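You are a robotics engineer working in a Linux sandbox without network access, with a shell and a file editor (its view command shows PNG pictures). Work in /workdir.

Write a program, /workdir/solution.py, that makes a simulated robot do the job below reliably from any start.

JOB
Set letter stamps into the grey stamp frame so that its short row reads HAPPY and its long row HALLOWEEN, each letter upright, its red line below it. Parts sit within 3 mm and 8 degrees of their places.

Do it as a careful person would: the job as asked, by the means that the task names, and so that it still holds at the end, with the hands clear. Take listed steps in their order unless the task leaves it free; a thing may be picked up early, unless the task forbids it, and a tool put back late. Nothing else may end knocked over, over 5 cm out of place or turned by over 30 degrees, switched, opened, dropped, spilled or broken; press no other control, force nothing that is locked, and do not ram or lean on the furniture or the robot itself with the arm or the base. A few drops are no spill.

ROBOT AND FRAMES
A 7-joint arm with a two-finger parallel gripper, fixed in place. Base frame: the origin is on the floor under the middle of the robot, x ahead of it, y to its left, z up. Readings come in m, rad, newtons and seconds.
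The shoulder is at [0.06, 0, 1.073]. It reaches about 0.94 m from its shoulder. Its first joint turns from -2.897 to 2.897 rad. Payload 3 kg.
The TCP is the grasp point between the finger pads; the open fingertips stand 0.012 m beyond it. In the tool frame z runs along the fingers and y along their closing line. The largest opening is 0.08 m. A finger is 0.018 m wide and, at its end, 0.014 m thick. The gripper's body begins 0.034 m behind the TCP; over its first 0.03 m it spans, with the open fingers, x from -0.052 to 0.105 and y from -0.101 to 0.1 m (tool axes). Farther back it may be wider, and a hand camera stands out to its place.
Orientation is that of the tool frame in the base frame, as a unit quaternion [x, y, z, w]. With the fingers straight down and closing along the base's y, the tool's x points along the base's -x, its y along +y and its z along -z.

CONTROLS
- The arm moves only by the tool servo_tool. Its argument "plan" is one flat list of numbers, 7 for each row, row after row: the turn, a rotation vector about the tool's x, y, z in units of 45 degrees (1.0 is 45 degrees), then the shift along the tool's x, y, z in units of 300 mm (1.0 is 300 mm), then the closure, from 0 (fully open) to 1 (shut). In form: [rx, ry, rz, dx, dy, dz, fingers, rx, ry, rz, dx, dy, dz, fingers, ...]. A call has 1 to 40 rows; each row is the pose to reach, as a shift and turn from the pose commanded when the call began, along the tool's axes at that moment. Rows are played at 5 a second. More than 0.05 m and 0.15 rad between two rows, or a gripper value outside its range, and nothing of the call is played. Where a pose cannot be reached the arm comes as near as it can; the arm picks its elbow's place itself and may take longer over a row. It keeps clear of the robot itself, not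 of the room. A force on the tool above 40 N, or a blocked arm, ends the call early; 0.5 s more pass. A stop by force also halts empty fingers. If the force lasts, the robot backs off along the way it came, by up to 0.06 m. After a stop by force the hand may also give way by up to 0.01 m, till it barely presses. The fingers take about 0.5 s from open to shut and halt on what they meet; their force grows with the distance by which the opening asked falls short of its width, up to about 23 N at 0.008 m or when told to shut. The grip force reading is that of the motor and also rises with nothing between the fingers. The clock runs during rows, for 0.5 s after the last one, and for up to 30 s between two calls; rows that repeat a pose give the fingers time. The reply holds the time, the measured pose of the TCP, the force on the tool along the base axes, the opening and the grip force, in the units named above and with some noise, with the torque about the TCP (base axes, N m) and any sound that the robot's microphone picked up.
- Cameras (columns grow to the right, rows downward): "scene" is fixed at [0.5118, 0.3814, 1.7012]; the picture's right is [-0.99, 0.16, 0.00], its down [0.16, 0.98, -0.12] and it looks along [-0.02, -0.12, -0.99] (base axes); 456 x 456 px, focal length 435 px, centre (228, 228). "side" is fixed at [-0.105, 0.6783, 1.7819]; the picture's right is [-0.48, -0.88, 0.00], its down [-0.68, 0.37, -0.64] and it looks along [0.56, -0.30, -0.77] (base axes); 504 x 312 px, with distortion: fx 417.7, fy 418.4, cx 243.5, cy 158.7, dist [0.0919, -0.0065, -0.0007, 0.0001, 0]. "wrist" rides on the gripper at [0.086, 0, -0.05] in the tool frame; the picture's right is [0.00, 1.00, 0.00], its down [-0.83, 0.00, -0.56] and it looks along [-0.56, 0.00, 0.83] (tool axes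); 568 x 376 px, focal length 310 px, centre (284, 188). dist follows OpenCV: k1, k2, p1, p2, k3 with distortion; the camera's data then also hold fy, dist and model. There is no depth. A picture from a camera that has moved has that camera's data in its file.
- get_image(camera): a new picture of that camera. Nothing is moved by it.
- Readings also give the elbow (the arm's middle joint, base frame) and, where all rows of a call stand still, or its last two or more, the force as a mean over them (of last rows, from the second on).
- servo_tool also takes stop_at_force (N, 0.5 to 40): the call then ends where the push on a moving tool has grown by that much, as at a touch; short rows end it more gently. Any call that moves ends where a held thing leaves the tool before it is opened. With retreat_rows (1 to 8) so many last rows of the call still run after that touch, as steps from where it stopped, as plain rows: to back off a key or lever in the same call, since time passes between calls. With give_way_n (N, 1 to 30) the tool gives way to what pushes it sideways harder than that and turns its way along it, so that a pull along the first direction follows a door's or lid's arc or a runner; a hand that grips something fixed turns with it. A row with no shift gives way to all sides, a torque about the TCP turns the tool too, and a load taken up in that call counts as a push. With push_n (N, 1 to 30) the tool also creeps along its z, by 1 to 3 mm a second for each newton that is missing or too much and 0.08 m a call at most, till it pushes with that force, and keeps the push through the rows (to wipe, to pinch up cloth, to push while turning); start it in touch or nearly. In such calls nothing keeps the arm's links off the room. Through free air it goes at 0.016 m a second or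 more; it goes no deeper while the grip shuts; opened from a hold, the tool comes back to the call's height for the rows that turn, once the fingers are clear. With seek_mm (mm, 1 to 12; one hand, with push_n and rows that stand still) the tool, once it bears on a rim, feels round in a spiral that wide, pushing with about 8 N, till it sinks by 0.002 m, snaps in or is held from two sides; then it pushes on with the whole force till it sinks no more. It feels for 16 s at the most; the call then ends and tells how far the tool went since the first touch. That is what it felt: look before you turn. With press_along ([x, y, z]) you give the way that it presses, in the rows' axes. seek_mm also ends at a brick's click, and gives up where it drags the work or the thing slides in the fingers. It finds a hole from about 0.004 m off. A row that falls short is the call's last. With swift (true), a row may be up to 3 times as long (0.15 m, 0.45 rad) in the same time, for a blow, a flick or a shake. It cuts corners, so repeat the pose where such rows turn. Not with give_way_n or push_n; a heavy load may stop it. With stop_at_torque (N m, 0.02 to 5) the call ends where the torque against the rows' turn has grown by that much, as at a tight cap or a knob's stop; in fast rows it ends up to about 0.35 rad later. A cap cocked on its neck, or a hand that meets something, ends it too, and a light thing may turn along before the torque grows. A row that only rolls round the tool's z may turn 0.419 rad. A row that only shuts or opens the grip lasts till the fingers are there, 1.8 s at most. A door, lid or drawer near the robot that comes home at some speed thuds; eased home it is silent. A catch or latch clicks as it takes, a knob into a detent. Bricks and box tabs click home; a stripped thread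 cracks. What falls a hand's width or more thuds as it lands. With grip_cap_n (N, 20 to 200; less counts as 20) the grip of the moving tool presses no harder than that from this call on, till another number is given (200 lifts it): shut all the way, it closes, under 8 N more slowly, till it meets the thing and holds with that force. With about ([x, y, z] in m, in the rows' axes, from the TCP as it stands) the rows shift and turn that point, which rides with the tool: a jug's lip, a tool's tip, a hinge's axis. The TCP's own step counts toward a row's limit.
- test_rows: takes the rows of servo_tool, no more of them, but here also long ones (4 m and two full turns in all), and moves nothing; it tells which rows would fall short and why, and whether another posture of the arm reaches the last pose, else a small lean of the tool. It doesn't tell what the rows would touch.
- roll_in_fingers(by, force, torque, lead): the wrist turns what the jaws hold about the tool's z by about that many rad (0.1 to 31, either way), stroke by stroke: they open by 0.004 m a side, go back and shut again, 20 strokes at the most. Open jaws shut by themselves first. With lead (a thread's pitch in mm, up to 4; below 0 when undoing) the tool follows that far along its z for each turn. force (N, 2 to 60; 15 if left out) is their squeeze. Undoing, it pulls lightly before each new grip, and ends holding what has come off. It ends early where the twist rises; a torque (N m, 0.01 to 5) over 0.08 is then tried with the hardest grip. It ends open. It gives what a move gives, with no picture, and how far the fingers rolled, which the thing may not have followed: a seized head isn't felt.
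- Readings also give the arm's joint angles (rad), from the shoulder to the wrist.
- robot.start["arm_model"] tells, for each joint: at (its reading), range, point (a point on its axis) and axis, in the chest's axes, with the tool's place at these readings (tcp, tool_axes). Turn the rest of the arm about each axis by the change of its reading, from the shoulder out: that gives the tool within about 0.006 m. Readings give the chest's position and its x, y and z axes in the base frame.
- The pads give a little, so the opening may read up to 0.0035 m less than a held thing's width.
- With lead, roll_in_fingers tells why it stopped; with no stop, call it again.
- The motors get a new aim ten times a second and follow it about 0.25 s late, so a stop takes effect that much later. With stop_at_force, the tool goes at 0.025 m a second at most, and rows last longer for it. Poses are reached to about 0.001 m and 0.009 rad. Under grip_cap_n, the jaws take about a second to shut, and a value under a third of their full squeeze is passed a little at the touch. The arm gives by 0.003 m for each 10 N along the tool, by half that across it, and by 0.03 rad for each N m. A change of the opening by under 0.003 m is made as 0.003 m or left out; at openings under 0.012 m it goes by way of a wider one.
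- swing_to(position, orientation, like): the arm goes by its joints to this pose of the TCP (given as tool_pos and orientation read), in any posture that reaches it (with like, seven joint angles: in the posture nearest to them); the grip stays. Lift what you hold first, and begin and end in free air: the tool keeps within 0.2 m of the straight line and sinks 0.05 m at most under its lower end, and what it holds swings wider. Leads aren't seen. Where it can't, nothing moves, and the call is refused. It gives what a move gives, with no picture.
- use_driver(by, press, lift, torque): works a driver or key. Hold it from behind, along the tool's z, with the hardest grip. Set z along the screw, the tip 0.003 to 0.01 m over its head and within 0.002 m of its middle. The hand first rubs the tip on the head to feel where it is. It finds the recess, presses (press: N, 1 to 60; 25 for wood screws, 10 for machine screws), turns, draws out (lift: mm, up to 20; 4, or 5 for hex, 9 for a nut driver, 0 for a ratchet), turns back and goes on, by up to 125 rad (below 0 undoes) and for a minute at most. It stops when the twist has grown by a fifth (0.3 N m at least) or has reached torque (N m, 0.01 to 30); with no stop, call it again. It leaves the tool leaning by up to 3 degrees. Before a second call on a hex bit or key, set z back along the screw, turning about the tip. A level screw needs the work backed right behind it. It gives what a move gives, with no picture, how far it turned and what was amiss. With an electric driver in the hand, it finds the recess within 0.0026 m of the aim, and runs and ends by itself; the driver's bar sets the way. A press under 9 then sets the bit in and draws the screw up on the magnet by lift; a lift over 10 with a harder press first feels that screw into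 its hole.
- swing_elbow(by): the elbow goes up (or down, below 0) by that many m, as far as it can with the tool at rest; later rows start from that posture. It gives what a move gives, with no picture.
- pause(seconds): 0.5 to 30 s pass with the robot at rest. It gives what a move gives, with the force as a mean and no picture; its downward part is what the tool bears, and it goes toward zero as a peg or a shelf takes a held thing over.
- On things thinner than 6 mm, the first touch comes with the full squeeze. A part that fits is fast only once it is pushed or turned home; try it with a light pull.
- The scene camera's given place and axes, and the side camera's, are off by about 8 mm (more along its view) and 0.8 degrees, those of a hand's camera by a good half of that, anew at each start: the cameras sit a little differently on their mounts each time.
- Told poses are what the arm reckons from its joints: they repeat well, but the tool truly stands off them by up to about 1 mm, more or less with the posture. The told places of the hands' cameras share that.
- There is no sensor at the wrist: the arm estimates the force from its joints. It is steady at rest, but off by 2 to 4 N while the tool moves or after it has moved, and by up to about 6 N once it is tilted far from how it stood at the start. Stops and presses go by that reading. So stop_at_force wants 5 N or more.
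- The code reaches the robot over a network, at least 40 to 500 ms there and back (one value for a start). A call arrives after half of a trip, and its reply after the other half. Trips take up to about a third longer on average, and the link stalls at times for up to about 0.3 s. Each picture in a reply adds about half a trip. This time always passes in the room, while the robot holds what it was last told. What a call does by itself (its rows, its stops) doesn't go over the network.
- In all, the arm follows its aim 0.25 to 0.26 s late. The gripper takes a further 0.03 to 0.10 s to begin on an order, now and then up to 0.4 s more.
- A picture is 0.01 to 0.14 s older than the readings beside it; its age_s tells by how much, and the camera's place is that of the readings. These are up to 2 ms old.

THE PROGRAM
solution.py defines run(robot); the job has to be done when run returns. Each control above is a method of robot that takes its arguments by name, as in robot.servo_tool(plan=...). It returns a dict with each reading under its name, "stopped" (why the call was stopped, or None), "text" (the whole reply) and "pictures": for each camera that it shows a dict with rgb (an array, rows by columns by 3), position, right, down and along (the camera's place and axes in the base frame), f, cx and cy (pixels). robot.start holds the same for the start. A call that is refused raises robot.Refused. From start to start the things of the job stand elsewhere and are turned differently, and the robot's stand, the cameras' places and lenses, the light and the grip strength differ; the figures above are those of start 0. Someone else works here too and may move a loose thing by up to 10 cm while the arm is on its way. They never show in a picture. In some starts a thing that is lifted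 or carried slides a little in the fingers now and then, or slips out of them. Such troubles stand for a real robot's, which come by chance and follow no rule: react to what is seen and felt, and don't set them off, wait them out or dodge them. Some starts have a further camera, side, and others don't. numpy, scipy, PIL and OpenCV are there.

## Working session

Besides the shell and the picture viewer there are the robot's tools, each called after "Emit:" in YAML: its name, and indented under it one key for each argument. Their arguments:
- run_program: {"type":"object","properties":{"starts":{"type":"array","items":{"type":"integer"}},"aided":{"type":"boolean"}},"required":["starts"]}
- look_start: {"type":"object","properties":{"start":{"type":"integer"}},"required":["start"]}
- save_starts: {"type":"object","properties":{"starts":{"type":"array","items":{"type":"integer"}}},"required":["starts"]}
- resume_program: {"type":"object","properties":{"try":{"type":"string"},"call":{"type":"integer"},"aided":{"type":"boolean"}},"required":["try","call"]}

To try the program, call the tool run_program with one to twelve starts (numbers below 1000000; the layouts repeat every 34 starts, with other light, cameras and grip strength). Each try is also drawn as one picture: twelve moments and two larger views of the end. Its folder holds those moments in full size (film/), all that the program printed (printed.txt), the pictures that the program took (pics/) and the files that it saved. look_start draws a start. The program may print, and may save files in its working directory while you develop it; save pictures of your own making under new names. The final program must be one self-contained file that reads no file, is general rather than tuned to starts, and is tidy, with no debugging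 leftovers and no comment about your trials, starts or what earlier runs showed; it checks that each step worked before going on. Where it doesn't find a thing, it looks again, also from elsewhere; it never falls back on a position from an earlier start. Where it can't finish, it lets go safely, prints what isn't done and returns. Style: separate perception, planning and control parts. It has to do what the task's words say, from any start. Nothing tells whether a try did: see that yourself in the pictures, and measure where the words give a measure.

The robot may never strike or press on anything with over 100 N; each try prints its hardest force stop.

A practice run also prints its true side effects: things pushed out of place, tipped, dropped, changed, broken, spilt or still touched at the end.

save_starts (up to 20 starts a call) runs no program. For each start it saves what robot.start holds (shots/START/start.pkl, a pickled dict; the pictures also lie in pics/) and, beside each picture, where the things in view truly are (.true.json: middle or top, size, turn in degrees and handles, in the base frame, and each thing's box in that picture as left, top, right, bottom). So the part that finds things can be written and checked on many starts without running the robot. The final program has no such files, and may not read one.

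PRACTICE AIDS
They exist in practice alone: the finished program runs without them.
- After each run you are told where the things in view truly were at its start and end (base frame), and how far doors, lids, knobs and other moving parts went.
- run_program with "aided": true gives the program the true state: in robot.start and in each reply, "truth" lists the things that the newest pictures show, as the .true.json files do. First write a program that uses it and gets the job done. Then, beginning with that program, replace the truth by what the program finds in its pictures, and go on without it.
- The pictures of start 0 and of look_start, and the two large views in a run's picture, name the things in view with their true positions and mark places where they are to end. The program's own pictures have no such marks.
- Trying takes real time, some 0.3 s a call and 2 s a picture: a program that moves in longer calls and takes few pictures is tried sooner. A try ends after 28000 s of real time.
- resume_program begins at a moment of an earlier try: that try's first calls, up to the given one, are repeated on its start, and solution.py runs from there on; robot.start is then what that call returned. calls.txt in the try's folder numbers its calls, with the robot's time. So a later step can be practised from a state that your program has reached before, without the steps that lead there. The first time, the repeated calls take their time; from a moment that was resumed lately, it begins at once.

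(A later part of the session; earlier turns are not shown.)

View /workdir/v/a.png

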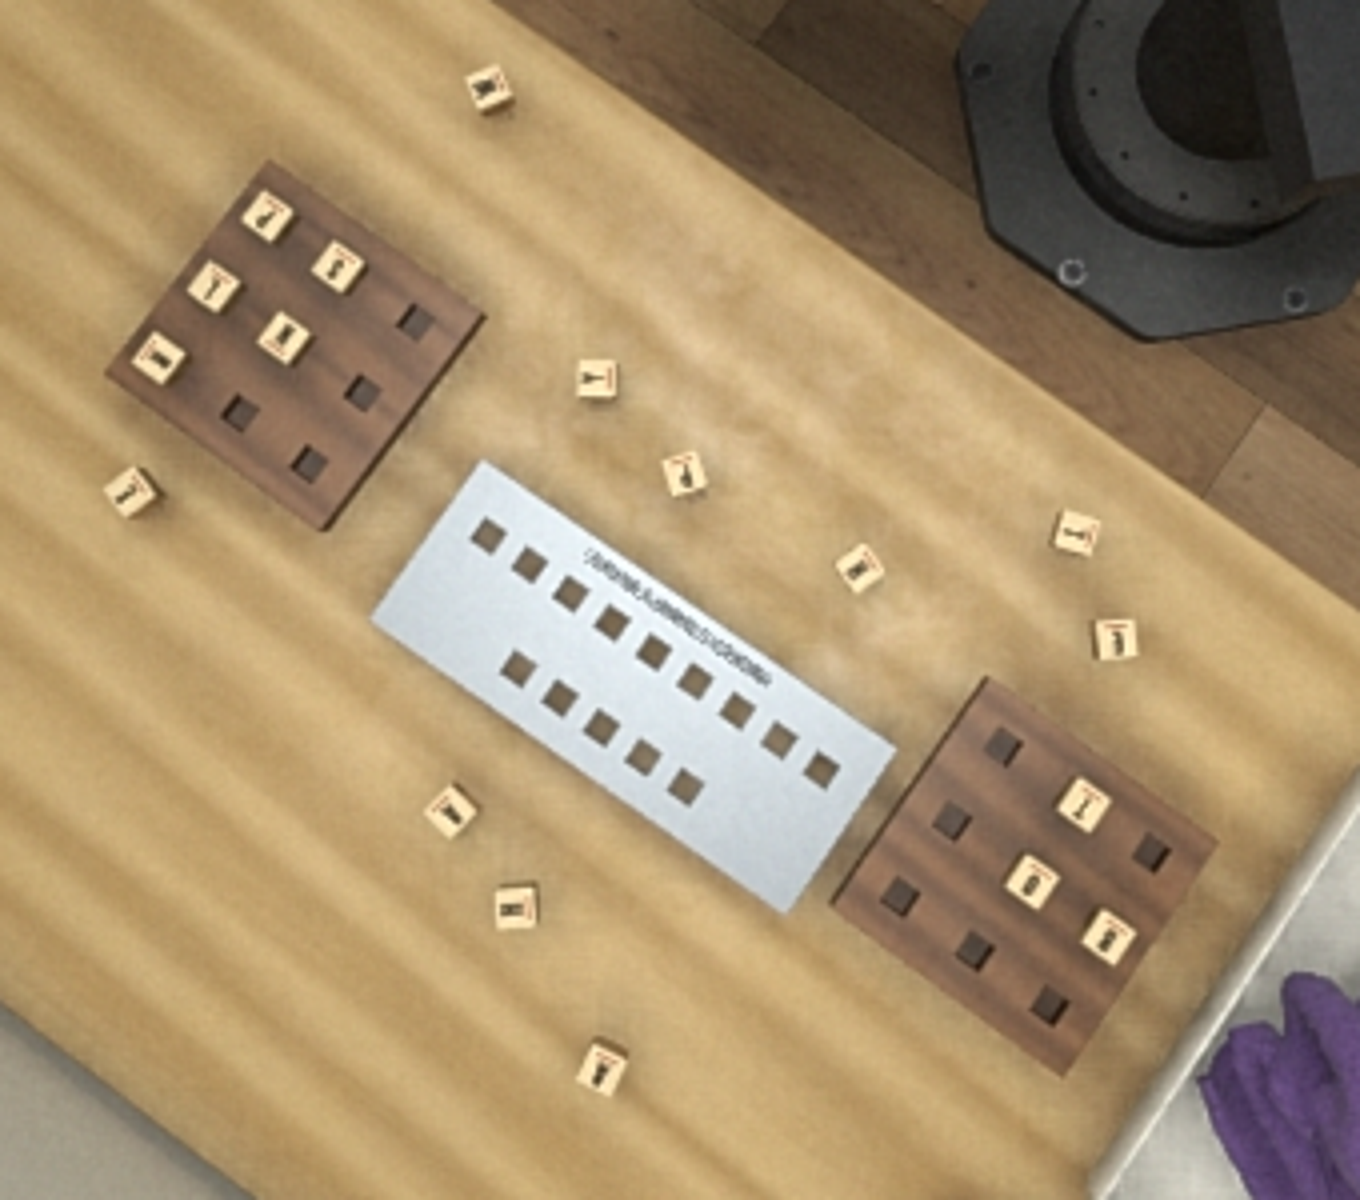

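View /workdir/v/m0.png

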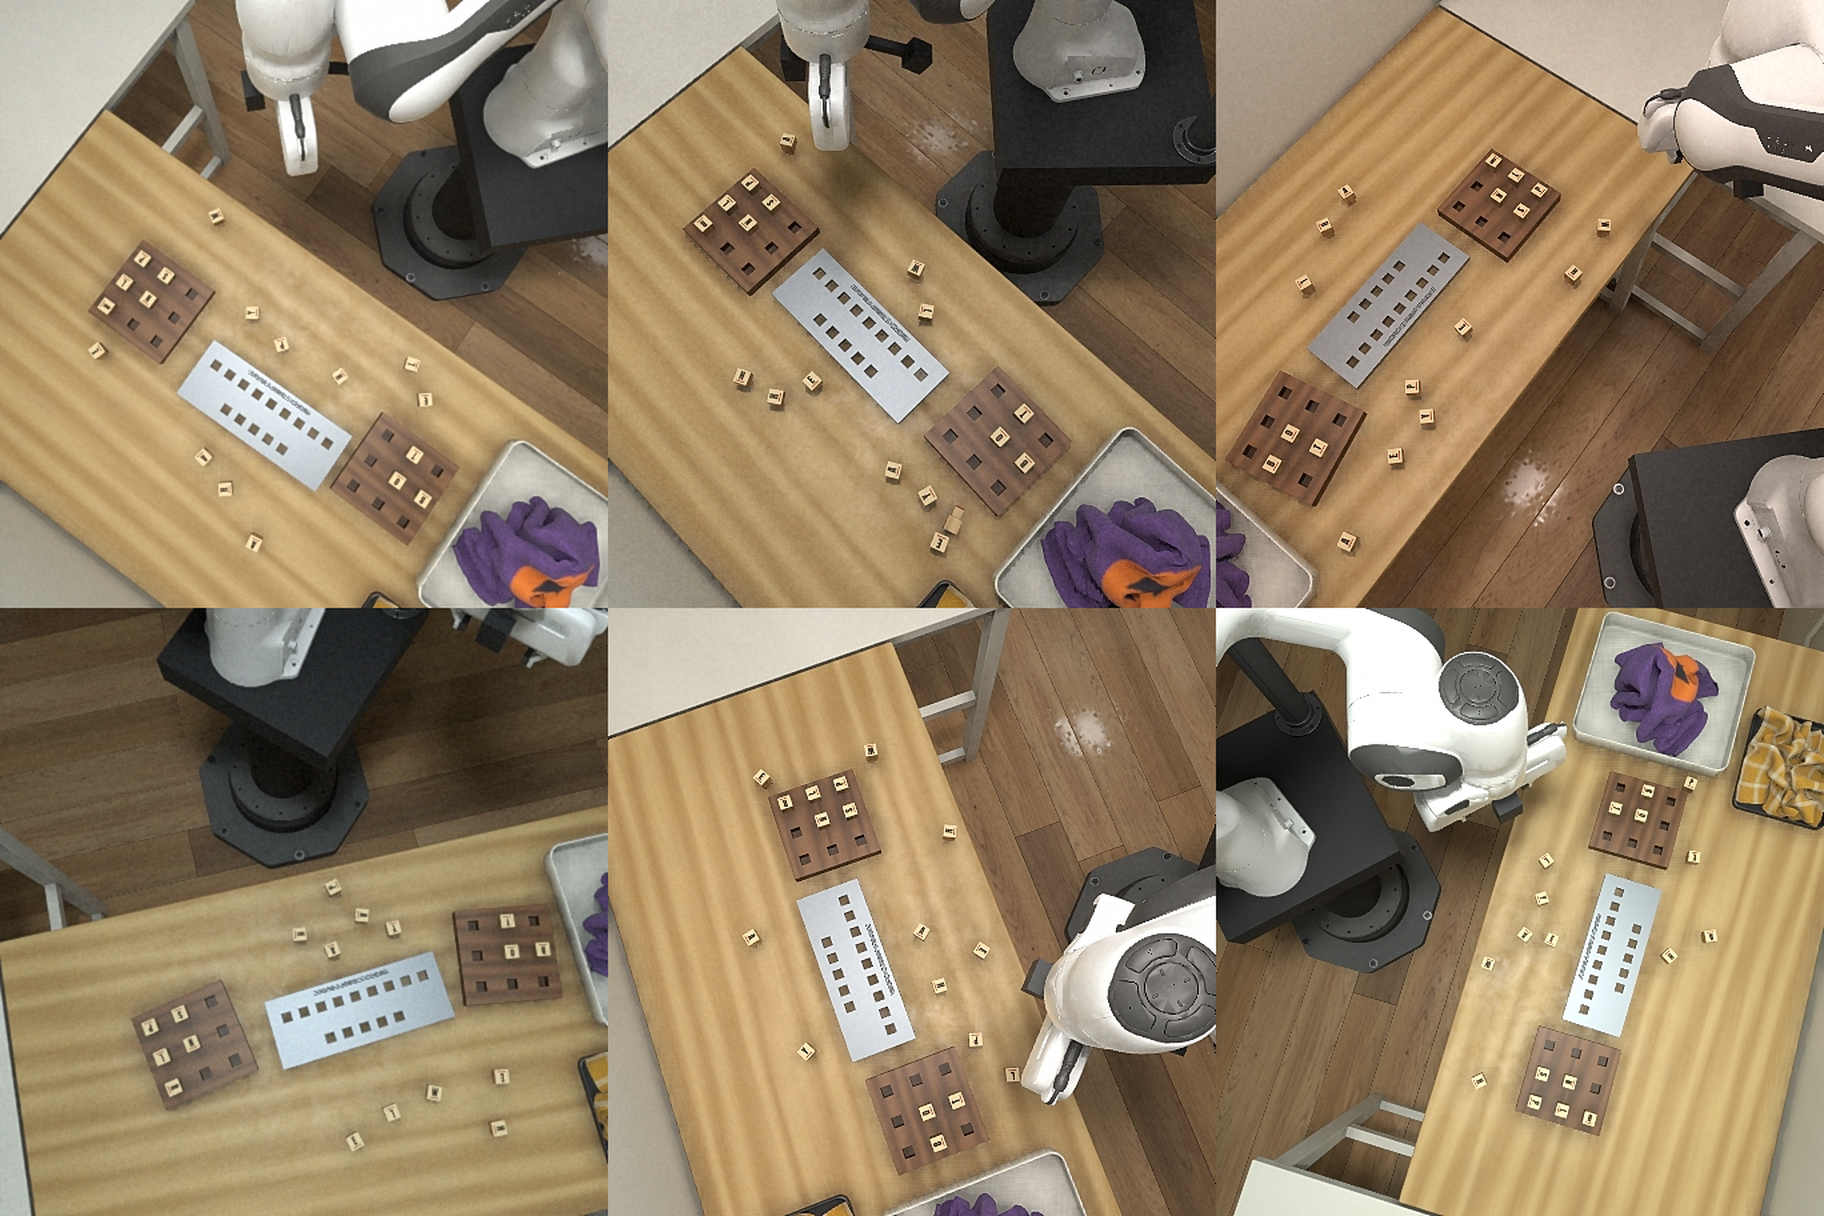

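View /workdir/v/m18.png

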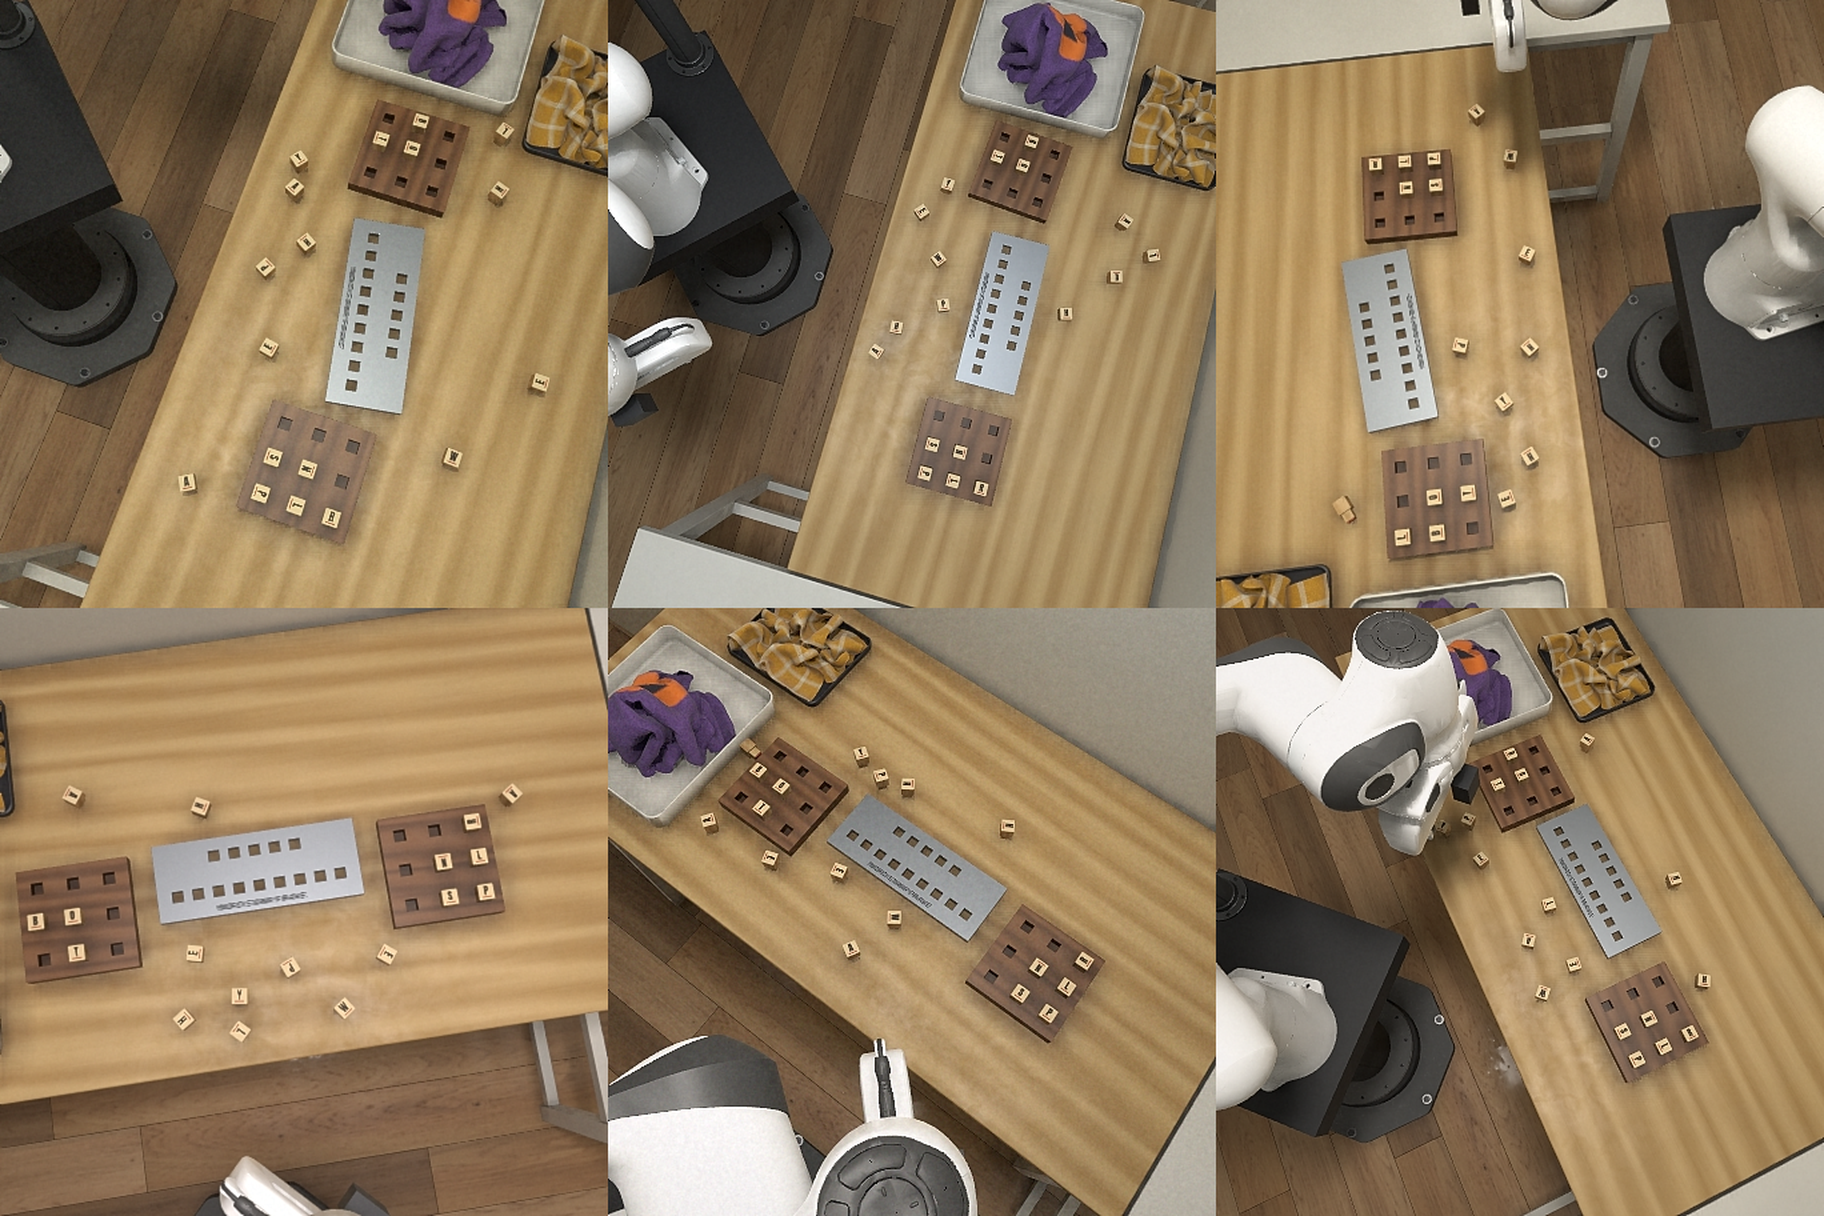

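```bash
cd /workdir; python3 -c "
from PIL import Image
import json
M=Image.new('RGB',(568*3,376*3))
for i,s in enumerate([1,4,12,15,17,24,30,32,7]):
    M.paste(Image.open(f'shots/{s}/pics/000_wrist.png'),(568*(i%3),376*(i//3)))
M.save('v/a.png')
import pickle,numpy as np
from scipy.spatial.transform import Rotation as R
for s in range(34):
    d=pickle.load(open(f'shots/{s}/start.pkl','rb'))
    w=d['pictures']['wrist'];Rt=R.from_quat(d['orientation']).as_matrix()
    c=d['pictures']['scene']
    print(s,np.round(Rt.T@(w['position']-d['tool_pos']),4),np.round(Rt.T@w['along'],3),w['f'],w['cx'],w['cy'],w['rgb'].shape,w.get('dist'),'|',c['position'],c['along'],c['f'],c.get('dist'),d['pictures']['side'].get('model'))
"
```

```text
0 [ 0.087   0.0003 -0.05  ] [-0.563 -0.     0.827] 310.5 284.0 188.0 (376, 568, 3) None | [0.5118 0.3814 1.7012] [-0.0198 -0.1212 -0.9924] 435.1 None radial
1 [ 0.0859  0.0007 -0.0495] [-0.562 -0.     0.827] 310.5 284.0 188.0 (376, 568, 3) None | [0.3274 0.747  1.6868] [-0.0088 -0.2962 -0.9551] 496.9 None radial
2 [ 0.087  -0.0004 -0.0498] [-0.562  0.     0.827] 310.5 284.0 188.0 (376, 568, 3) None | [0.0644 0.3804 1.6889] [ 0.3442 -0.0426 -0.9379] 477.2 None radial
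3 [ 0.0854 -0.0002 -0.0495] [-0.564 -0.001  0.826] 310.5 284.0 188.0 (376, 568, 3) None | [0.5867 0.4401 1.7632] [-0.181  -0.1141 -0.9768] 493.0 None radial
4 [ 0.0864 -0.0008 -0.0498] [-0.562  0.     0.827] 310.5 284.0 188.0 (376, 568, 3) None | [0.5101 0.4639 1.7424] [ 0.0701 -0.1529 -0.9858] 472.1 None radial
5 [ 0.0851  0.0001 -0.0496] [-0.563 -0.     0.826] 310.5 284.0 188.0 (376, 568, 3) None | [0.5084 0.2883 1.7633] [-0.1223  0.0673 -0.9902] 427.5 None radial
6 [ 0.0861 -0.0008 -0.0497] [-0.562 -0.002  0.827] 310.5 284.0 188.0 (376, 568, 3) None | [0.2427 0.317  1.729 ] [ 0.226  -0.0948 -0.9695] 443.3 None radial
7 [ 0.0856  0.0003 -0.0494] [-0.563  0.     0.827] 310.5 284.0 188.0 (376, 568, 3) None | [0.6854 0.4692 1.722 ] [-0.1939 -0.0811 -0.9777] 449.4 None radial
8 [ 0.087  -0.0004 -0.0495] [-0.563 -0.001  0.826] 310.5 284.0 188.0 (376, 568, 3) None | [0.3036 0.225  1.7167] [ 0.2956  0.0843 -0.9516] 495.5 None radial
9 [ 0.0869 -0.0006 -0.0497] [-0.564 -0.003  0.826] 310.5 284.0 188.0 (376, 568, 3) None | [0.7247 0.2598 1.721 ] [-0.2622  0.0418 -0.9641] 485.9 None radial
10 [ 0.0863  0.0006 -0.05  ] [-0.562  0.001  0.827] 310.5 284.0 188.0 (376, 568, 3) None | [0.1551 0.5345 1.7472] [ 0.3086 -0.1692 -0.936 ] 484.2 None radial
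11 [ 0.0855  0.0005 -0.0499] [-0.564 -0.001  0.826] 310.5 284.0 188.0 (376, 568, 3) None | [0.5544 0.2876 1.7547] [-0.1394 -0.0221 -0.99  ] 440.7 None radial
12 [ 0.0864  0.0003 -0.0498] [-0.563 -0.     0.826] 310.5 284.0 188.0 (376, 568, 3) None | [0.4049 0.6346 1.6946] [ 0.0196 -0.3512 -0.9361] 451.5 None radial
13 [ 0.086  -0.0009 -0.0495] [-0.562  0.001  0.827] 310.5 284.0 188.0 (376, 568, 3) None | [0.6184 0.4765 1.7366] [-0.1723 -0.1389 -0.9752] 571.5 None radial
14 [ 0.086  -0.0008 -0.0501] [-0.562  0.001  0.827] 310.5 284.0 188.0 (376, 568, 3) None | [0.1815 0.22   1.7379] [ 0.2811  0.1769 -0.9432] 446.1 None radial
15 [ 0.086   0.0009 -0.0498] [-0.56   0.     0.828] 310.5 284.0 188.0 (376, 568, 3) None | [0.3882 0.5031 1.7651] [-0.0598 -0.1058 -0.9926] 436.5 None radial
16 [ 0.0857  0.0003 -0.0497] [-0.562  0.     0.827] 310.5 284.0 188.0 (376, 568, 3) None | [0.6973 0.4573 1.6986] [-0.2232 -0.1602 -0.9615] 452.1 None radial
17 [ 0.0864 -0.0005 -0.0495] [-0.563  0.001  0.826] 310.5 284.0 188.0 (376, 568, 3) None | [0.4743 0.6508 1.7087] [-0.0048 -0.2704 -0.9627] 442.2 None radial
18 [ 0.0829  0.0005 -0.0454] [-0.562 -0.     0.827] 310.5 284.0 188.0 (376, 568, 3) None | [0.6922 0.2605 1.7137] [-0.2368  0.1201 -0.9641] 527.8 None radial
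19 [ 0.0858  0.0008 -0.0497] [-0.564 -0.     0.826] 310.5 284.0 188.0 (376, 568, 3) None | [0.5818 0.2312 1.7728] [-0.1358  0.073  -0.988 ] 439.4 None radial
20 [ 0.0855  0.0004 -0.0501] [-0.563 -0.001  0.827] 310.5 284.0 188.0 (376, 568, 3) None | [0.4426 0.2858 1.7308] [-0.0341 -0.2904 -0.9563] 495.3 None radial
21 [ 0.0869  0.0002 -0.0501] [-0.562 -0.     0.827] 310.5 284.0 188.0 (376, 568, 3) None | [0.4743 0.2758 1.7668] [ 0.1354  0.0972 -0.986 ] 583.8 None radial
22 [ 0.0858  0.0002 -0.0501] [-0.563  0.     0.827] 310.5 284.0 188.0 (376, 568, 3) None | [0.4162 0.1325 1.6906] [ 0.0476  0.3219 -0.9456] 489.5 None radial
23 [ 0.0865 -0.0006 -0.0498] [-0.561  0.     0.828] 310.5 284.0 188.0 (376, 568, 3) None | [0.4489 0.0382 1.7107] [-0.0996  0.2725 -0.957 ] 436.2 None radial
24 [ 0.0868 -0.0001 -0.0502] [-0.562 -0.001  0.827] 310.5 284.0 188.0 (376, 568, 3) None | [0.409  0.527  1.7325] [-0.0497 -0.1871 -0.9811] 427.5 None radial
25 [ 0.0856 -0.0002 -0.0497] [-0.563  0.001  0.826] 310.5 284.0 188.0 (376, 568, 3) None | [0.2761 0.5949 1.7025] [ 0.1496 -0.3014 -0.9417] 502.6 None radial
26 [ 0.0854 -0.0008 -0.0498] [-0.563  0.001  0.827] 310.5 284.0 188.0 (376, 568, 3) None | [0.4368 0.2818 1.6683] [ 0.0643  0.2283 -0.9715] 476.3 None radial
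27 [ 0.0856  0.     -0.0498] [-0.562 -0.     0.827] 310.5 284.0 188.0 (376, 568, 3) None | [0.1905 0.5514 1.7497] [ 0.2145 -0.0852 -0.973 ] 463.9 None radial
28 [ 0.0859  0.0007 -0.0497] [-0.561 -0.001  0.828] 310.5 284.0 188.0 (376, 568, 3) None | [0.3402 0.5272 1.7952] [-0.0124 -0.1981 -0.9801] 393.3 None radial
29 [ 0.0868 -0.0002 -0.0499] [-0.561  0.     0.828] 310.5 284.0 188.0 (376, 568, 3) None | [0.4125 0.3315 1.7435] [ 0.0521  0.1211 -0.9913] 494.7 None radial
30 [ 0.0866 -0.0006 -0.0496] [-0.563 -0.     0.826] 310.5 284.0 188.0 (376, 568, 3) None | [0.5113 0.5622 1.6626] [-0.0838 -0.215  -0.973 ] 555.5 None radial
31 [ 0.0856  0.0001 -0.0495] [-0.564  0.     0.826] 310.5 284.0 188.0 (376, 568, 3) None | [0.3356 0.507  1.7113] [ 0.1414 -0.1656 -0.976 ] 488.9 None radial
32 [ 0.0856  0.0005 -0.0498] [-0.562 -0.     0.827] 310.5 284.0 188.0 (376, 568, 3) None | [0.5576 0.6635 1.7061] [-0.1086 -0.2862 -0.952 ] 390.9 None radial
33 [ 0.0856  0.0005 -0.0499] [-0.563 -0.     0.826] 310.5 284.0 188.0 (376, 568, 3) None | [0.213  0.6401 1.7494] [ 0.2437 -0.2054 -0.9479] 465.6 None radial
```

View /workdir/v/a.png

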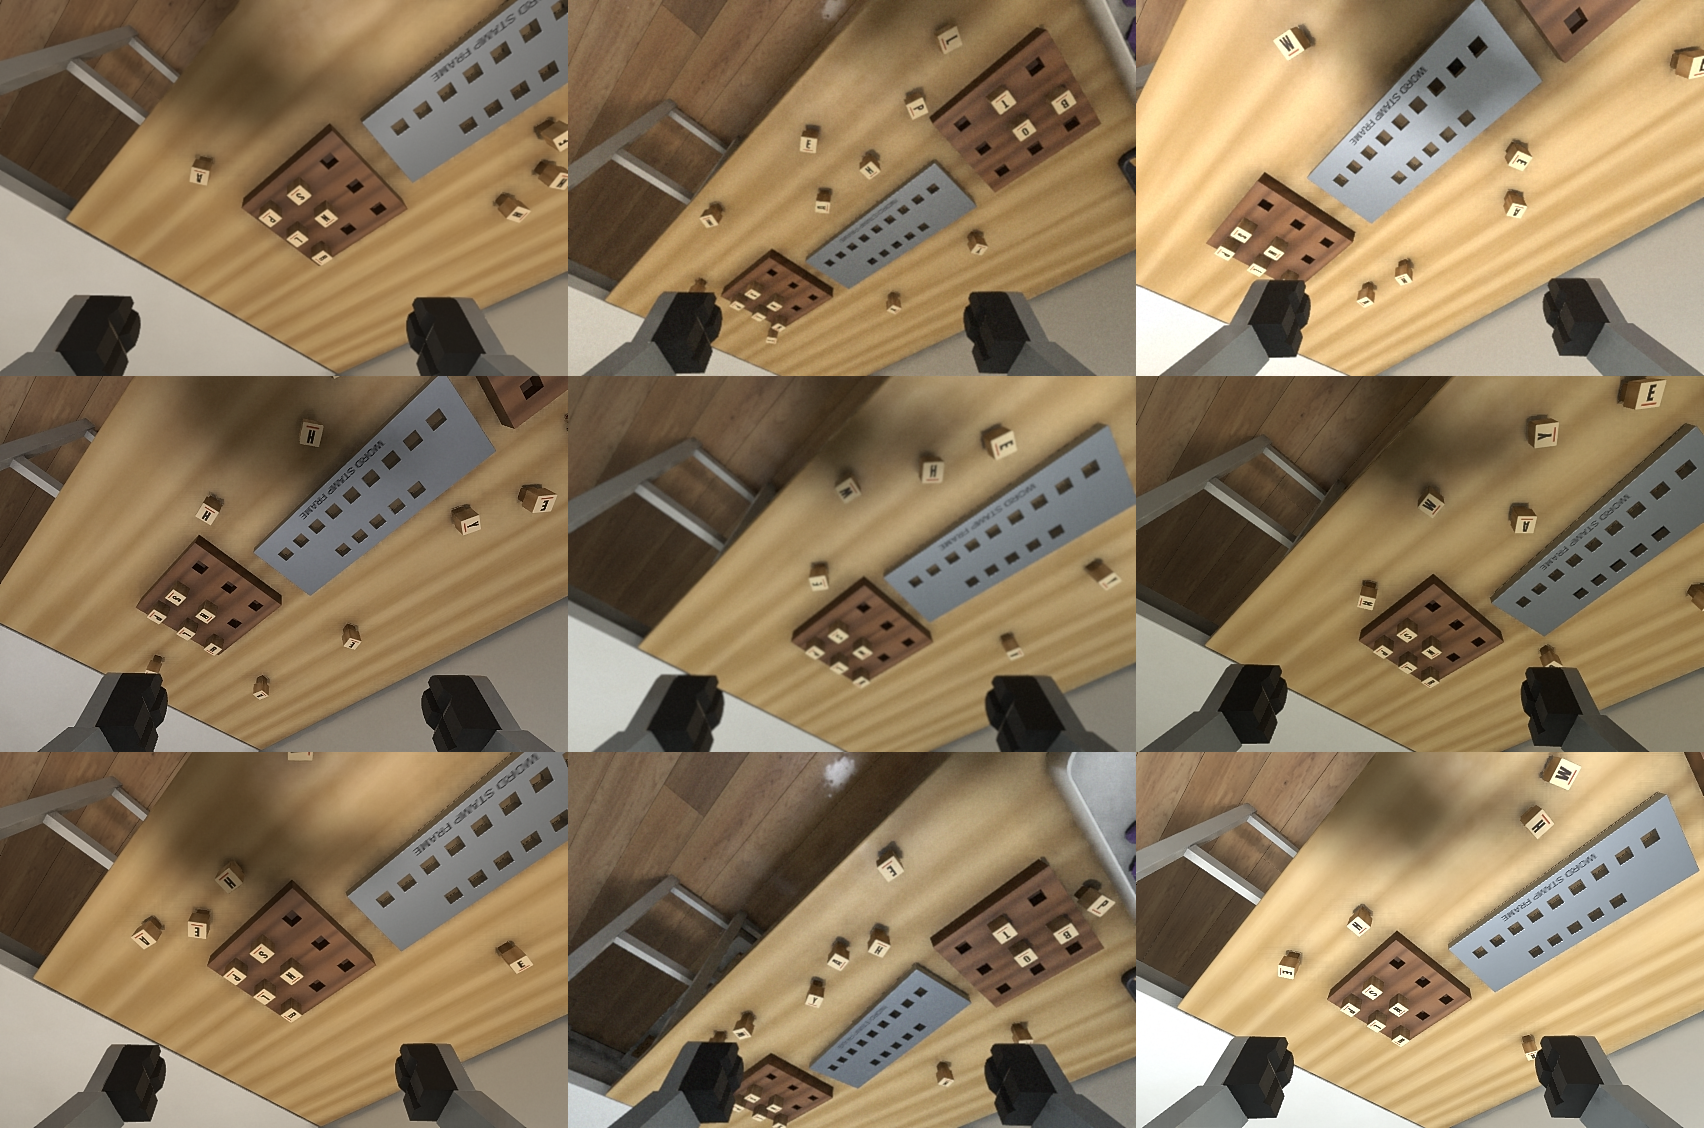

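```bash
cd /workdir; cat > exlib.py <<'E'
import numpy as np, pickle, time
from scipy.spatial.transform import Rotation as Rot
def tool_R(yaw, lean=0.0):
    return Rot.from_euler('z',yaw).as_matrix()@Rot.from_euler('y',-lean).as_matrix()@np.diag([-1.,1,-1])
class Arm:
    def __init__(s,robot):
        s.robot=robot; s.r=robot.start; s.c=0.0; s.log=[]
    @property
    def p(s): return np.array(s.r['tool_pos'])
    @property
    def R(s): return Rot.from_quat(s.r['orientation']).as_matrix()
    def move(s,p=None,R=None,c=None,step=0.04,hold=0,**kw):
        p=s.p if p is None else np.array(p); R=s.R if R is None else R
        if c is not None: s.c=c
        d=s.R.T@(p-s.p); w=Rot.from_matrix(s.R.T@R).as_rotvec()
        n=max(1,int(np.ceil(max(np.linalg.norm(d)/step,np.linalg.norm(w)/0.13))))
        plan=[]
        for k in list(range(1,n+1))+[n]*hold:
            plan+=list(w*k/n/(np.pi/4))+list(d*k/n/0.3)+[s.c]
        t=time.time()
        s.r=s.robot.servo_tool(plan=[float(x) for x in plan],**kw)
        print('move',n,'t',s.r['clock'],'err',np.round((s.p-p)*1000,1),np.round(Rot.from_matrix(s.R@R.T).as_rotvec(),4),'F',s.r['force'],'op',s.r['opening'],s.r['grip_force'],s.r['stopped'],list(s.r.get('pictures',{})),'q',s.r['joint angles'],'real %.1f'%(time.time()-t))
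        return s.r
    def look(s,cam='wrist'):
        t=time.time()
        r=s.robot.get_image(camera=cam)
        print('look',len(s.log),r.get('clock'),'real %.1f'%(time.time()-t))
        s.log.append(r); return r
    def save(s): pickle.dump(s.log,open('log.pkl','wb'))
E
cat exlib.py > solution.py; cat >> solution.py <<'E'
def run(robot):
    a=Arm(robot)
    T=robot.start['truth']; print(T)
    F=np.array([0.582,0.427,0.756]); az=np.radians(46)
    def view(pt,yaw,lean,d):
        R=tool_R(yaw,lean); al=R@np.array([-.562,0,.827])
        a.move(pt-al*d-R@np.array([.086,0,-.05]),R); return a.look()
    r=view(F,az,-0.597,0.3); print(r['text']); print(a.r['text']); print([k for k in r])
    view(F,az,-0.597,0.18)
    view(F,az,0,0.2)
    view(F,az+1.57,0,0.2)
    view(F,az+3.14,0,0.2)
    view(F,az+1.57,-0.3,0.25)
    view(F,az,0,0.25)
    view(F,az-1.57,0,0.2)
    view(np.array([0.734,0.218,0.782]),az,-0.597,0.15)
    a.move(a.p+[0,0,.06])
    view(np.array([0.395,0.557,0.782]),az,-0.597,0.15)
    S=np.array([0.454,0.387,0.757]); y=np.radians(-63)
    a.move(S+[0,0,.1],tool_R(y+np.pi),0.4); a.look()
    a.move(S+[0,0,.05]); a.look()
    a.move(S+[0,0,.012],tool_R(y+np.pi),step=0.02); a.look()
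    a.move(S+[0,0,.012],tool_R(y+np.pi));
    a.move(c=1.0,hold=3); a.look(); a.look('side'); a.look('scene')
    a.move(S+[0,0,.06]); a.look()
    a.move(F+[0,0,.06],tool_R(az+np.pi/2)); a.look()
    a.move(F+[0,0,.035],tool_R(az+np.pi/2)); a.look()
    a.move(F+[0,0,.06],tool_R(az+np.pi/2));
    a.move(S+[0,0,.06],tool_R(y+np.pi))
    a.move(S+[0,0,.02])
    a.move(S+[0,0,.004],step=0.002,stop_at_force=5); print(a.r['text']); a.look()
    a.move(c=0.4,hold=2)
    a.move(S+[0,0,.1]); a.look()
    a.save()
E
```

```text
(no output)
```

Emit:
run_program:
  starts: [0]
  aided: true

```text
start 0: the program ran to its end; ended at 50 s after 46 calls; force stops 0; side effects: none; picture: runs/004_start0/film.png
truly, at the start (base frame, m): stamp frame middle [0.582, 0.427, 0.748], turned -44.0 degrees; letter h stamp middle [0.657, 0.528, 0.757], turned -95.0 degrees; letter a stamp middle [0.626, 0.614, 0.757], turned -35.0 degrees; letter p stamp middle [0.536, 0.323, 0.757], turned 8.0 degrees; letter p stamp middle [0.734, 0.151, 0.764], turned -45.0 degrees; letter y stamp middle [0.575, 0.265, 0.757], turned -100.0 degrees; letter h stamp middle [0.454, 0.387, 0.757], turned -63.0 degrees; letter a stamp middle [0.683, 0.475, 0.757], turned 37.0 degrees; letter l stamp middle [0.338, 0.387, 0.757], turned -117.0 degrees; letter l stamp middle [0.767, 0.185, 0.764], turned -45.0 degrees; letter o stamp middle [0.395, 0.557, 0.764], turned -45.0 degrees; letter w stamp middle [0.608, 0.098, 0.757], turned -75.0 degrees; letter e stamp middle [0.327, 0.445, 0.757], turned -4.0 degrees; letter e stamp middle [0.826, 0.285, 0.757], turned -61.0 degrees; letter n stamp middle [0.734, 0.218, 0.764], turned 135.0 degrees; letter s stamp middle [0.701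, 0.185, 0.764], turned -45.0 degrees
truly, at the end (base frame, m): stamp frame middle [0.582, 0.427, 0.748], turned -44.0 degrees; letter h stamp middle [0.657, 0.528, 0.757], turned -95.0 degrees; letter a stamp middle [0.626, 0.614, 0.757], turned -35.0 degrees; letter p stamp middle [0.536, 0.323, 0.757], turned 8.0 degrees; letter p stamp middle [0.734, 0.151, 0.764], turned -45.0 degrees; letter y stamp middle [0.575, 0.265, 0.757], turned -100.0 degrees; letter h stamp middle [0.459, 0.3, 0.757], turned -61.0 degrees; letter a stamp middle [0.683, 0.475, 0.757], turned 37.0 degrees; letter l stamp middle [0.338, 0.387, 0.757], turned -117.0 degrees; letter l stamp middle [0.767, 0.185, 0.764], turned -45.0 degrees; letter o stamp middle [0.395, 0.557, 0.764], turned -45.0 degrees; letter w stamp middle [0.608, 0.098, 0.757], turned -75.0 degrees; letter e stamp middle [0.327, 0.445, 0.757], turned -4.0 degrees; letter e stamp middle [0.826, 0.285, 0.757], turned -61.0 degrees; letter n stamp middle [0.734, 0.218, 0.764], turned 135.0 degrees; letter t stamp middle [0.361, 0.524, 0.764], turned -45.0 degrees
  0.1 -0.1] [-0.0017  0.001   0.0012] F [0.0, -0.2, 0.1] op 0.0481 0.1 None [] q [0.525, 0.578, 0.223, 2.169, -0.295, 0.424, -1.061] real 0.8
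look 12 None real 0.5
move 1 t 35.3 err [-0.5 -0.1 -0.1] [-0.0017  0.001   0.0012] F [0.0, 0.0, -0.2] op 0.0481 0.1 None [] q [0.525, 0.576, 0.223, 2.171, -0.297, 0.422, -1.061] real 0.3
move 1 t 37.3 err [0.  0.  0.1] [0. 0. 0.] F [0.0, 0.0, 0.0] op 0.0 17.9 None [] q [0.525, 0.576, 0.223, 2.171, -0.297, 0.422, -1.061] real 0.8
look 13 None real 0.6
look 14 None real 0.5
look 15 None real 0.5
move 2 t 38.6 err [-1.  -0.7  0. ] [ 0.0017 -0.001   0.0017] F [0.3, 1.3, -0.1] op 0.0 18.4 None [] q [0.482, 0.459, 0.276, 2.204, -0.25, 0.508, -1.094] real 0.6
look 16 None real 0.5
move 4 t 40.1 err [ 1.8  0.3 -0.3] [-0.0004  0.0045  0.001 ] F [-0.3, 1.0, 1.2] op 0.0 17.6 None [] q [0.428, 0.752, 0.29, 1.679, -0.286, 0.756, -1.52] real 1.0
look 17 None real 0.6
move 1 t 41.1 err [-0.6  0.1  0.4] [ 0.0033 -0.0078 -0.0027] F [1.0, 0.8, 0.8] op 0.0 18.1 None [] q [0.44, 0.791, 0.272, 1.686, -0.307, 0.7, -1.499] real 0.4
look 18 None real 0.5
move 1 t 42.0 err [-0.2  0.  -0.1] [ 0.0019 -0.0007 -0.0027] F [0.9, 0.5, 0.1] op 0.0 18.1 None [] q [0.424, 0.745, 0.293, 1.693, -0.29, 0.744, -1.513] real 0.5
move 4 t 43.4 err [-0.3 -1.5  1.3] [-0.0055 -0.0013  0.0012] F [0.3, 2.1, 1.2] op 0.0 18.0 None [] q [0.49, 0.456, 0.267, 2.203, -0.25, 0.513, -1.091] real 0.6
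move 2 t 44.5 err [ 0.8  0.7 -0.9] [ 0.0031  0.0051 -0.    ] F [0.5, 0.7, 0.1] op 0.0 17.9 None [] q [0.515, 0.562, 0.236, 2.168, -0.291, 0.445, -1.065] real 0.8
move 8 t 46.6 err [-0.3  0.7  0.5] [0. 0. 0.] F [-1.0, 0.9, 1.4] op 0.0 17.6 None [] q [0.525, 0.599, 0.222, 2.161, -0.305, 0.417, -1.052] real 1.2
clock: 46.6
tool_pos: [0.4537, 0.3877, 0.7615]
orientation: [0.853, -0.522, -0.001, 0.002]
force: [-1.0, 0.9, 1.4]
moment: [-0.03, -0.09, 0.08]
opening: 0.0
grip_force: 17.6
joint angles: [0.525, 0.599, 0.222, 2.161, -0.305, 0.417, -1.052]
elbow: [0.262, 0.1379, 1.289]
joints allow a turn about the tool's z of: [4.014, -3.142]
chest position: [-0.0, -0.0, 1.073]
chest axes: [[1.0, 0.0, 0.0], [0.0, 1.0, 0.0], [0.0, 0.0, 1.0]]
look 19 None real 0.5
move 1 t 48.3 err [ 0.  -0.1  0. ] [0. 0. 0.] F [-0.9, 0.9, 1.3] op 0.0482 0.1 None [] q [0.525, 0.597, 0.222, 2.161, -0.305, 0.417, -1.052] real 0.6
move 3 t 49.5 err [0.3 0.  0.5] [ 0.0017 -0.001   0.0027] F [0.3, 0.4, -0.4] op 0.0482 0.0 None [] q [0.478, 0.368, 0.29, 2.21, -0.183, 0.59, -1.141] real 0.5
look 20 None real 0.6
```

```bash
cd /workdir; ls runs/004_start0 runs/004_start0/pics | head -80; sed -n 2,60p runs/004_start0/printed.txt | cut -c1-220; cat > mont.py <<'E'
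import sys
from PIL import Image, ImageDraw
def mont(files,out,cols=3,scale=1.0):
    ims=[Image.open(f).convert('RGB') for f in files]
    w=max(i.size[0] for i in ims);h=max(i.size[1] for i in ims)
    M=Image.new('RGB',(w*cols,h*((len(ims)+cols-1)//cols)))
    for k,i in enumerate(ims):
        ImageDraw.Draw(i).text((3,3),files[k].split('/')[-1],fill=(255,0,255))
        M.paste(i,(w*(k%cols),h*(k//cols)))
    M.resize((int(M.size[0]*scale),int(M.size[1]*scale)),Image.LANCZOS).save(out)
if __name__=='__main__':
    mont(sys.argv[4:],sys.argv[1],int(sys.argv[2]),float(sys.argv[3]))
E
python3 mont.py v/a.png 3 1 $(ls runs/004_start0/pics/*wrist.png | sed -n 2,13p)
```

```text
runs/004_start0:
calls.txt
film
film.png
log.pkl
pics
printed.txt
solution.py

runs/004_start0/pics:
000_scene.json
000_scene.png
000_side.json
000_side.png
000_wrist.json
000_wrist.png
002_wrist.json
002_wrist.png
004_wrist.json
004_wrist.png
007_wrist.json
007_wrist.png
009_wrist.json
009_wrist.png
012_wrist.json
012_wrist.png
014_wrist.json
014_wrist.png
017_wrist.json
017_wrist.png
019_wrist.json
019_wrist.png
022_wrist.json
022_wrist.png
025_wrist.json
025_wrist.png
028_wrist.json
028_wrist.png
030_wrist.json
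030_wrist.png
032_wrist.json
032_wrist.png
036_wrist.json
036_wrist.png
037_side.json
037_side.png
038_scene.json
038_scene.png
040_wrist.json
040_wrist.png
042_wrist.json
042_wrist.png
044_wrist.json
044_wrist.png
050_wrist.json
050_wrist.png
054_wrist.json
054_wrist.png
move 11 t 2.8 err [-14.4 -41.1   2.3] [ 0.0304 -0.0553 -0.0796] F [-1.3, -1.1, 0.8] op 0.0799 0.1 None [] q [0.606, 1.133, 0.227, 0.511, -0.227, 2.046, -0.007] real 1.2
look 0 None real 0.6
taken
clock: 2.8
tool_pos: [0.5975, 0.4169, 0.9686]
orientation: [-0.339, 0.903, -0.101, -0.245]
force: [-1.3, -1.1, 0.8]
moment: [0.28, -0.13, 0.0]
opening: 0.0799
grip_force: 0.1
joint angles: [0.606, 1.133, 0.227, 0.511, -0.227, 2.046, -0.007]
elbow: [0.313, 0.197, 1.1341]
out of reach, approached as far as the arm can: row 10 (row 10: the arm is stretched; short by 0.006 m and 0.017 rad)
joints allow a turn about the tool's z of: [2.094, -3.665]
chest position: [0.0003, 0.0003, 1.073]
chest axes: [[1.0, 0.0, -0.0003], [0.0, 1.0, -0.0004], [0.0003, 0.0004, 1.0]]
['stopped', 'text', 'taken', 'truth', 'pictures']
move 4 t 3.7 err [-14.6 -41.1 113.5] [ 0.0246 -0.055  -0.0757] F [-1.0, 0.2, 1.7] op 0.0799 0.0 None [] q [0.621, 1.19, 0.213, 0.424, -0.229, 2.075, -0.019] real 0.4
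look 1 None real 0.4
move 5 t 5.7 err [-0.1  0.4 -0.3] [-0.0045  0.0003  0.0009] F [-0.2, 0.4, 2.7] op 0.0799 0.0 None [] q [0.401, 0.576, 0.305, 1.82, -0.237, 0.784, 0.026] real 0.9
look 2 None real 0.7
move 13 t 9.0 err [-0.6  0.2 -0.6] [ 0.003  -0.0034  0.0044] F [0.0, 0.4, 1.4] op 0.0799 0.1 None [] q [0.166, 0.721, 0.564, 1.677, -0.475, 0.881, -1.452] real 1.7
look 3 None real 0.9
move 13 t 12.3 err [ 0.4 -0.3  0.7] [-0.0031  0.0074 -0.002 ] F [-0.5, 0.7, 1.9] op 0.0799 0.1 None [] q [0.075, 0.894, 0.796, 1.529, -0.703, 1.03, -2.88] real 1.2
look 4 None real 0.9
move 13 t 15.6 err [-0.9 -0.1 -0.5] [ 0.0083 -0.0024 -0.0035] F [-0.4, 0.4, 1.0] op 0.0799 0.1 None [] q [0.339, 0.595, 0.473, 1.693, -0.677, 0.998, -1.227] real 2.0
look 5 None real 0.6
move 13 t 18.9 err [0.9 0.1 0.2] [-0.0081 -0.0013 -0.0036] F [0.4, 1.0, -1.3] op 0.0799 0.1 None [] q [0.339, 0.436, 0.36, 1.932, -0.215, 0.813, 0.017] real 1.5
look 6 None real 0.6
move 13 t 22.2 err [-0.7 -0.4  0. ] [ 0.0019 -0.0007  0.0028] F [0.6, -1.0, 1.6] op 0.0799 0.2 None [] q [0.661, 0.611, 0.072, 1.726, -0.054, 0.805, 1.522] real 1.6
look 7 None real 0.7
move 13 t 25.1 err [-62.5  60.    9.1] [ 0.0066 -0.2027 -0.4619] F [-1.1, 1.0, 2.0] op 0.0799 0.2 None [] q [0.414, 1.293, 0.162, 0.506, -0.187, 1.784, 0.185] real 1.7
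look 8 None real 0.6
move 2 t 26.4 err [-2.9 -0.9 -0.6] [-0.0023 -0.0005 -0.0015] F [-0.5, 1.9, 0.9] op 0.0799 0.0 None [] q [0.429, 1.222, 0.117, 0.483, -0.143, 1.876, 0.175] real 0.6
move 10 t 29.1 err [ 35.4 -34.4   9.7] [ 0.0082 -0.0285 -0.0627] F [-0.6, 1.9, -0.3] op 0.0799 0.1 None [] q [0.862, 1.344, 0.211, 0.424, -0.101, 1.944, 0.227] real 1.1
look 9 None real 0.5
move 11 t 32.2 err [ 0.3 -0.6  0.5] [-0.0045  0.0004  0.0057] F [-0.3, 0.8, 0.3] op 0.0481 0.1 None [] q [0.471, 0.368, 0.297, 2.21, -0.197, 0.59, -1.134] real 1.3
look 10 None real 0.7
move 2 t 33.3 err [0.9 0.1 0. ] [ 0.0027  0.0007 -0.0045] F [-1.2, 2.1, 1.8] op 0.0481 0.0 None [] q [0.497, 0.485, 0.258, 2.192, -0.255, 0.492, -1.093] real 0.7
look 11 None real 0.5
move 2 t 34.4 err [-0.3  0.1 -0.1] [-0.0017  0.001   0.0012] F [0.0, -0.2, 0.1] op 0.0481 0.1 None [] q [0.525, 0.578, 0.223, 2.169, -0.295, 0.424, -1.061] real 0.8
look 12 None real 0.5
move 1 t 35.3 err [-0.5 -0.1 -0.1] [-0.0017  0.001   0.0012] F [0.0, 0.0, -0.2] op 0.0481 0.1 None [] q [0.525, 0.576, 0.223, 2.171, -0.297, 0.422, -1.061] real 0.3
move 1 t 37.3 err [0.  0.  0.1] [0. 0. 0.] F [0.0, 0.0, 0.0] op 0.0 17.9 None [] q [0.525, 0.576, 0.223, 2.171, -0.297, 0.422, -1.061] real 0.8
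look 13 None real 0.6
look 14 None real 0.5
look 15 None real 0.5
move 2 t 38.6 err [-1.  -0.7  0. ] [ 0.0017 -0.001   0.0017] F [0.3, 1.3, -0.1] op 0.0 18.4 None [] q [0.482, 0.459, 0.276, 2.204, -0.25, 0.508, -1.094] real 0.6
look 16 None real 0.5
move 4 t 40.1 err [ 1.8  0.3 -0.3] [-0.0004  0.0045  0.001 ] F [-0.3, 1.0, 1.2] op 0.0 17.6 None [] q [0.428, 0.752, 0.29, 1.679, -0.286, 0.756, -1.52] real 1.0
look 17 None real 0.6
move 1 t 41.1 err [-0.6  0.1  0.4] [ 0.0033 -0.0078 -0.0027] F [1.0, 0.8, 0.8] op 0.0 18.1 None [] q [0.44, 0.791, 0.272, 1.686, -0.307, 0.7, -1.499] real 0.4
look 18 None real 0.5
move 1 t 42.0 err [-0.2  0.  -0.1] [ 0.0019 -0.0007 -0.0027] F [0.9, 0.5, 0.1] op 0.0 18.1 None [] q [0.424, 0.745, 0.293, 1.693, -0.29, 0.744, -1.513] real 0.5
move 4 t 43.4 err [-0.3 -1.5  1.3] [-0.0055 -0.0013  0.0012] F [0.3, 2.1, 1.2] op 0.0 18.0 None [] q [0.49, 0.456, 0.267, 2.203, -0.25, 0.513, -1.091] real 0.6
move 2 t 44.5 err [ 0.8  0.7 -0.9] [ 0.0031  0.0051 -0.    ] F [0.5, 0.7, 0.1] op 0.0 17.9 None [] q [0.515, 0.562, 0.236, 2.168, -0.291, 0.445, -1.065] real 0.8
move 8 t 46.6 err [-0.3  0.7  0.5] [0. 0. 0.] F [-1.0, 0.9, 1.4] op 0.0 17.6 None [] q [0.525, 0.599, 0.222, 2.161, -0.305, 0.417, -1.052] real 1.2
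clock: 46.6
tool_pos: [0.4537, 0.3877, 0.7615]
```

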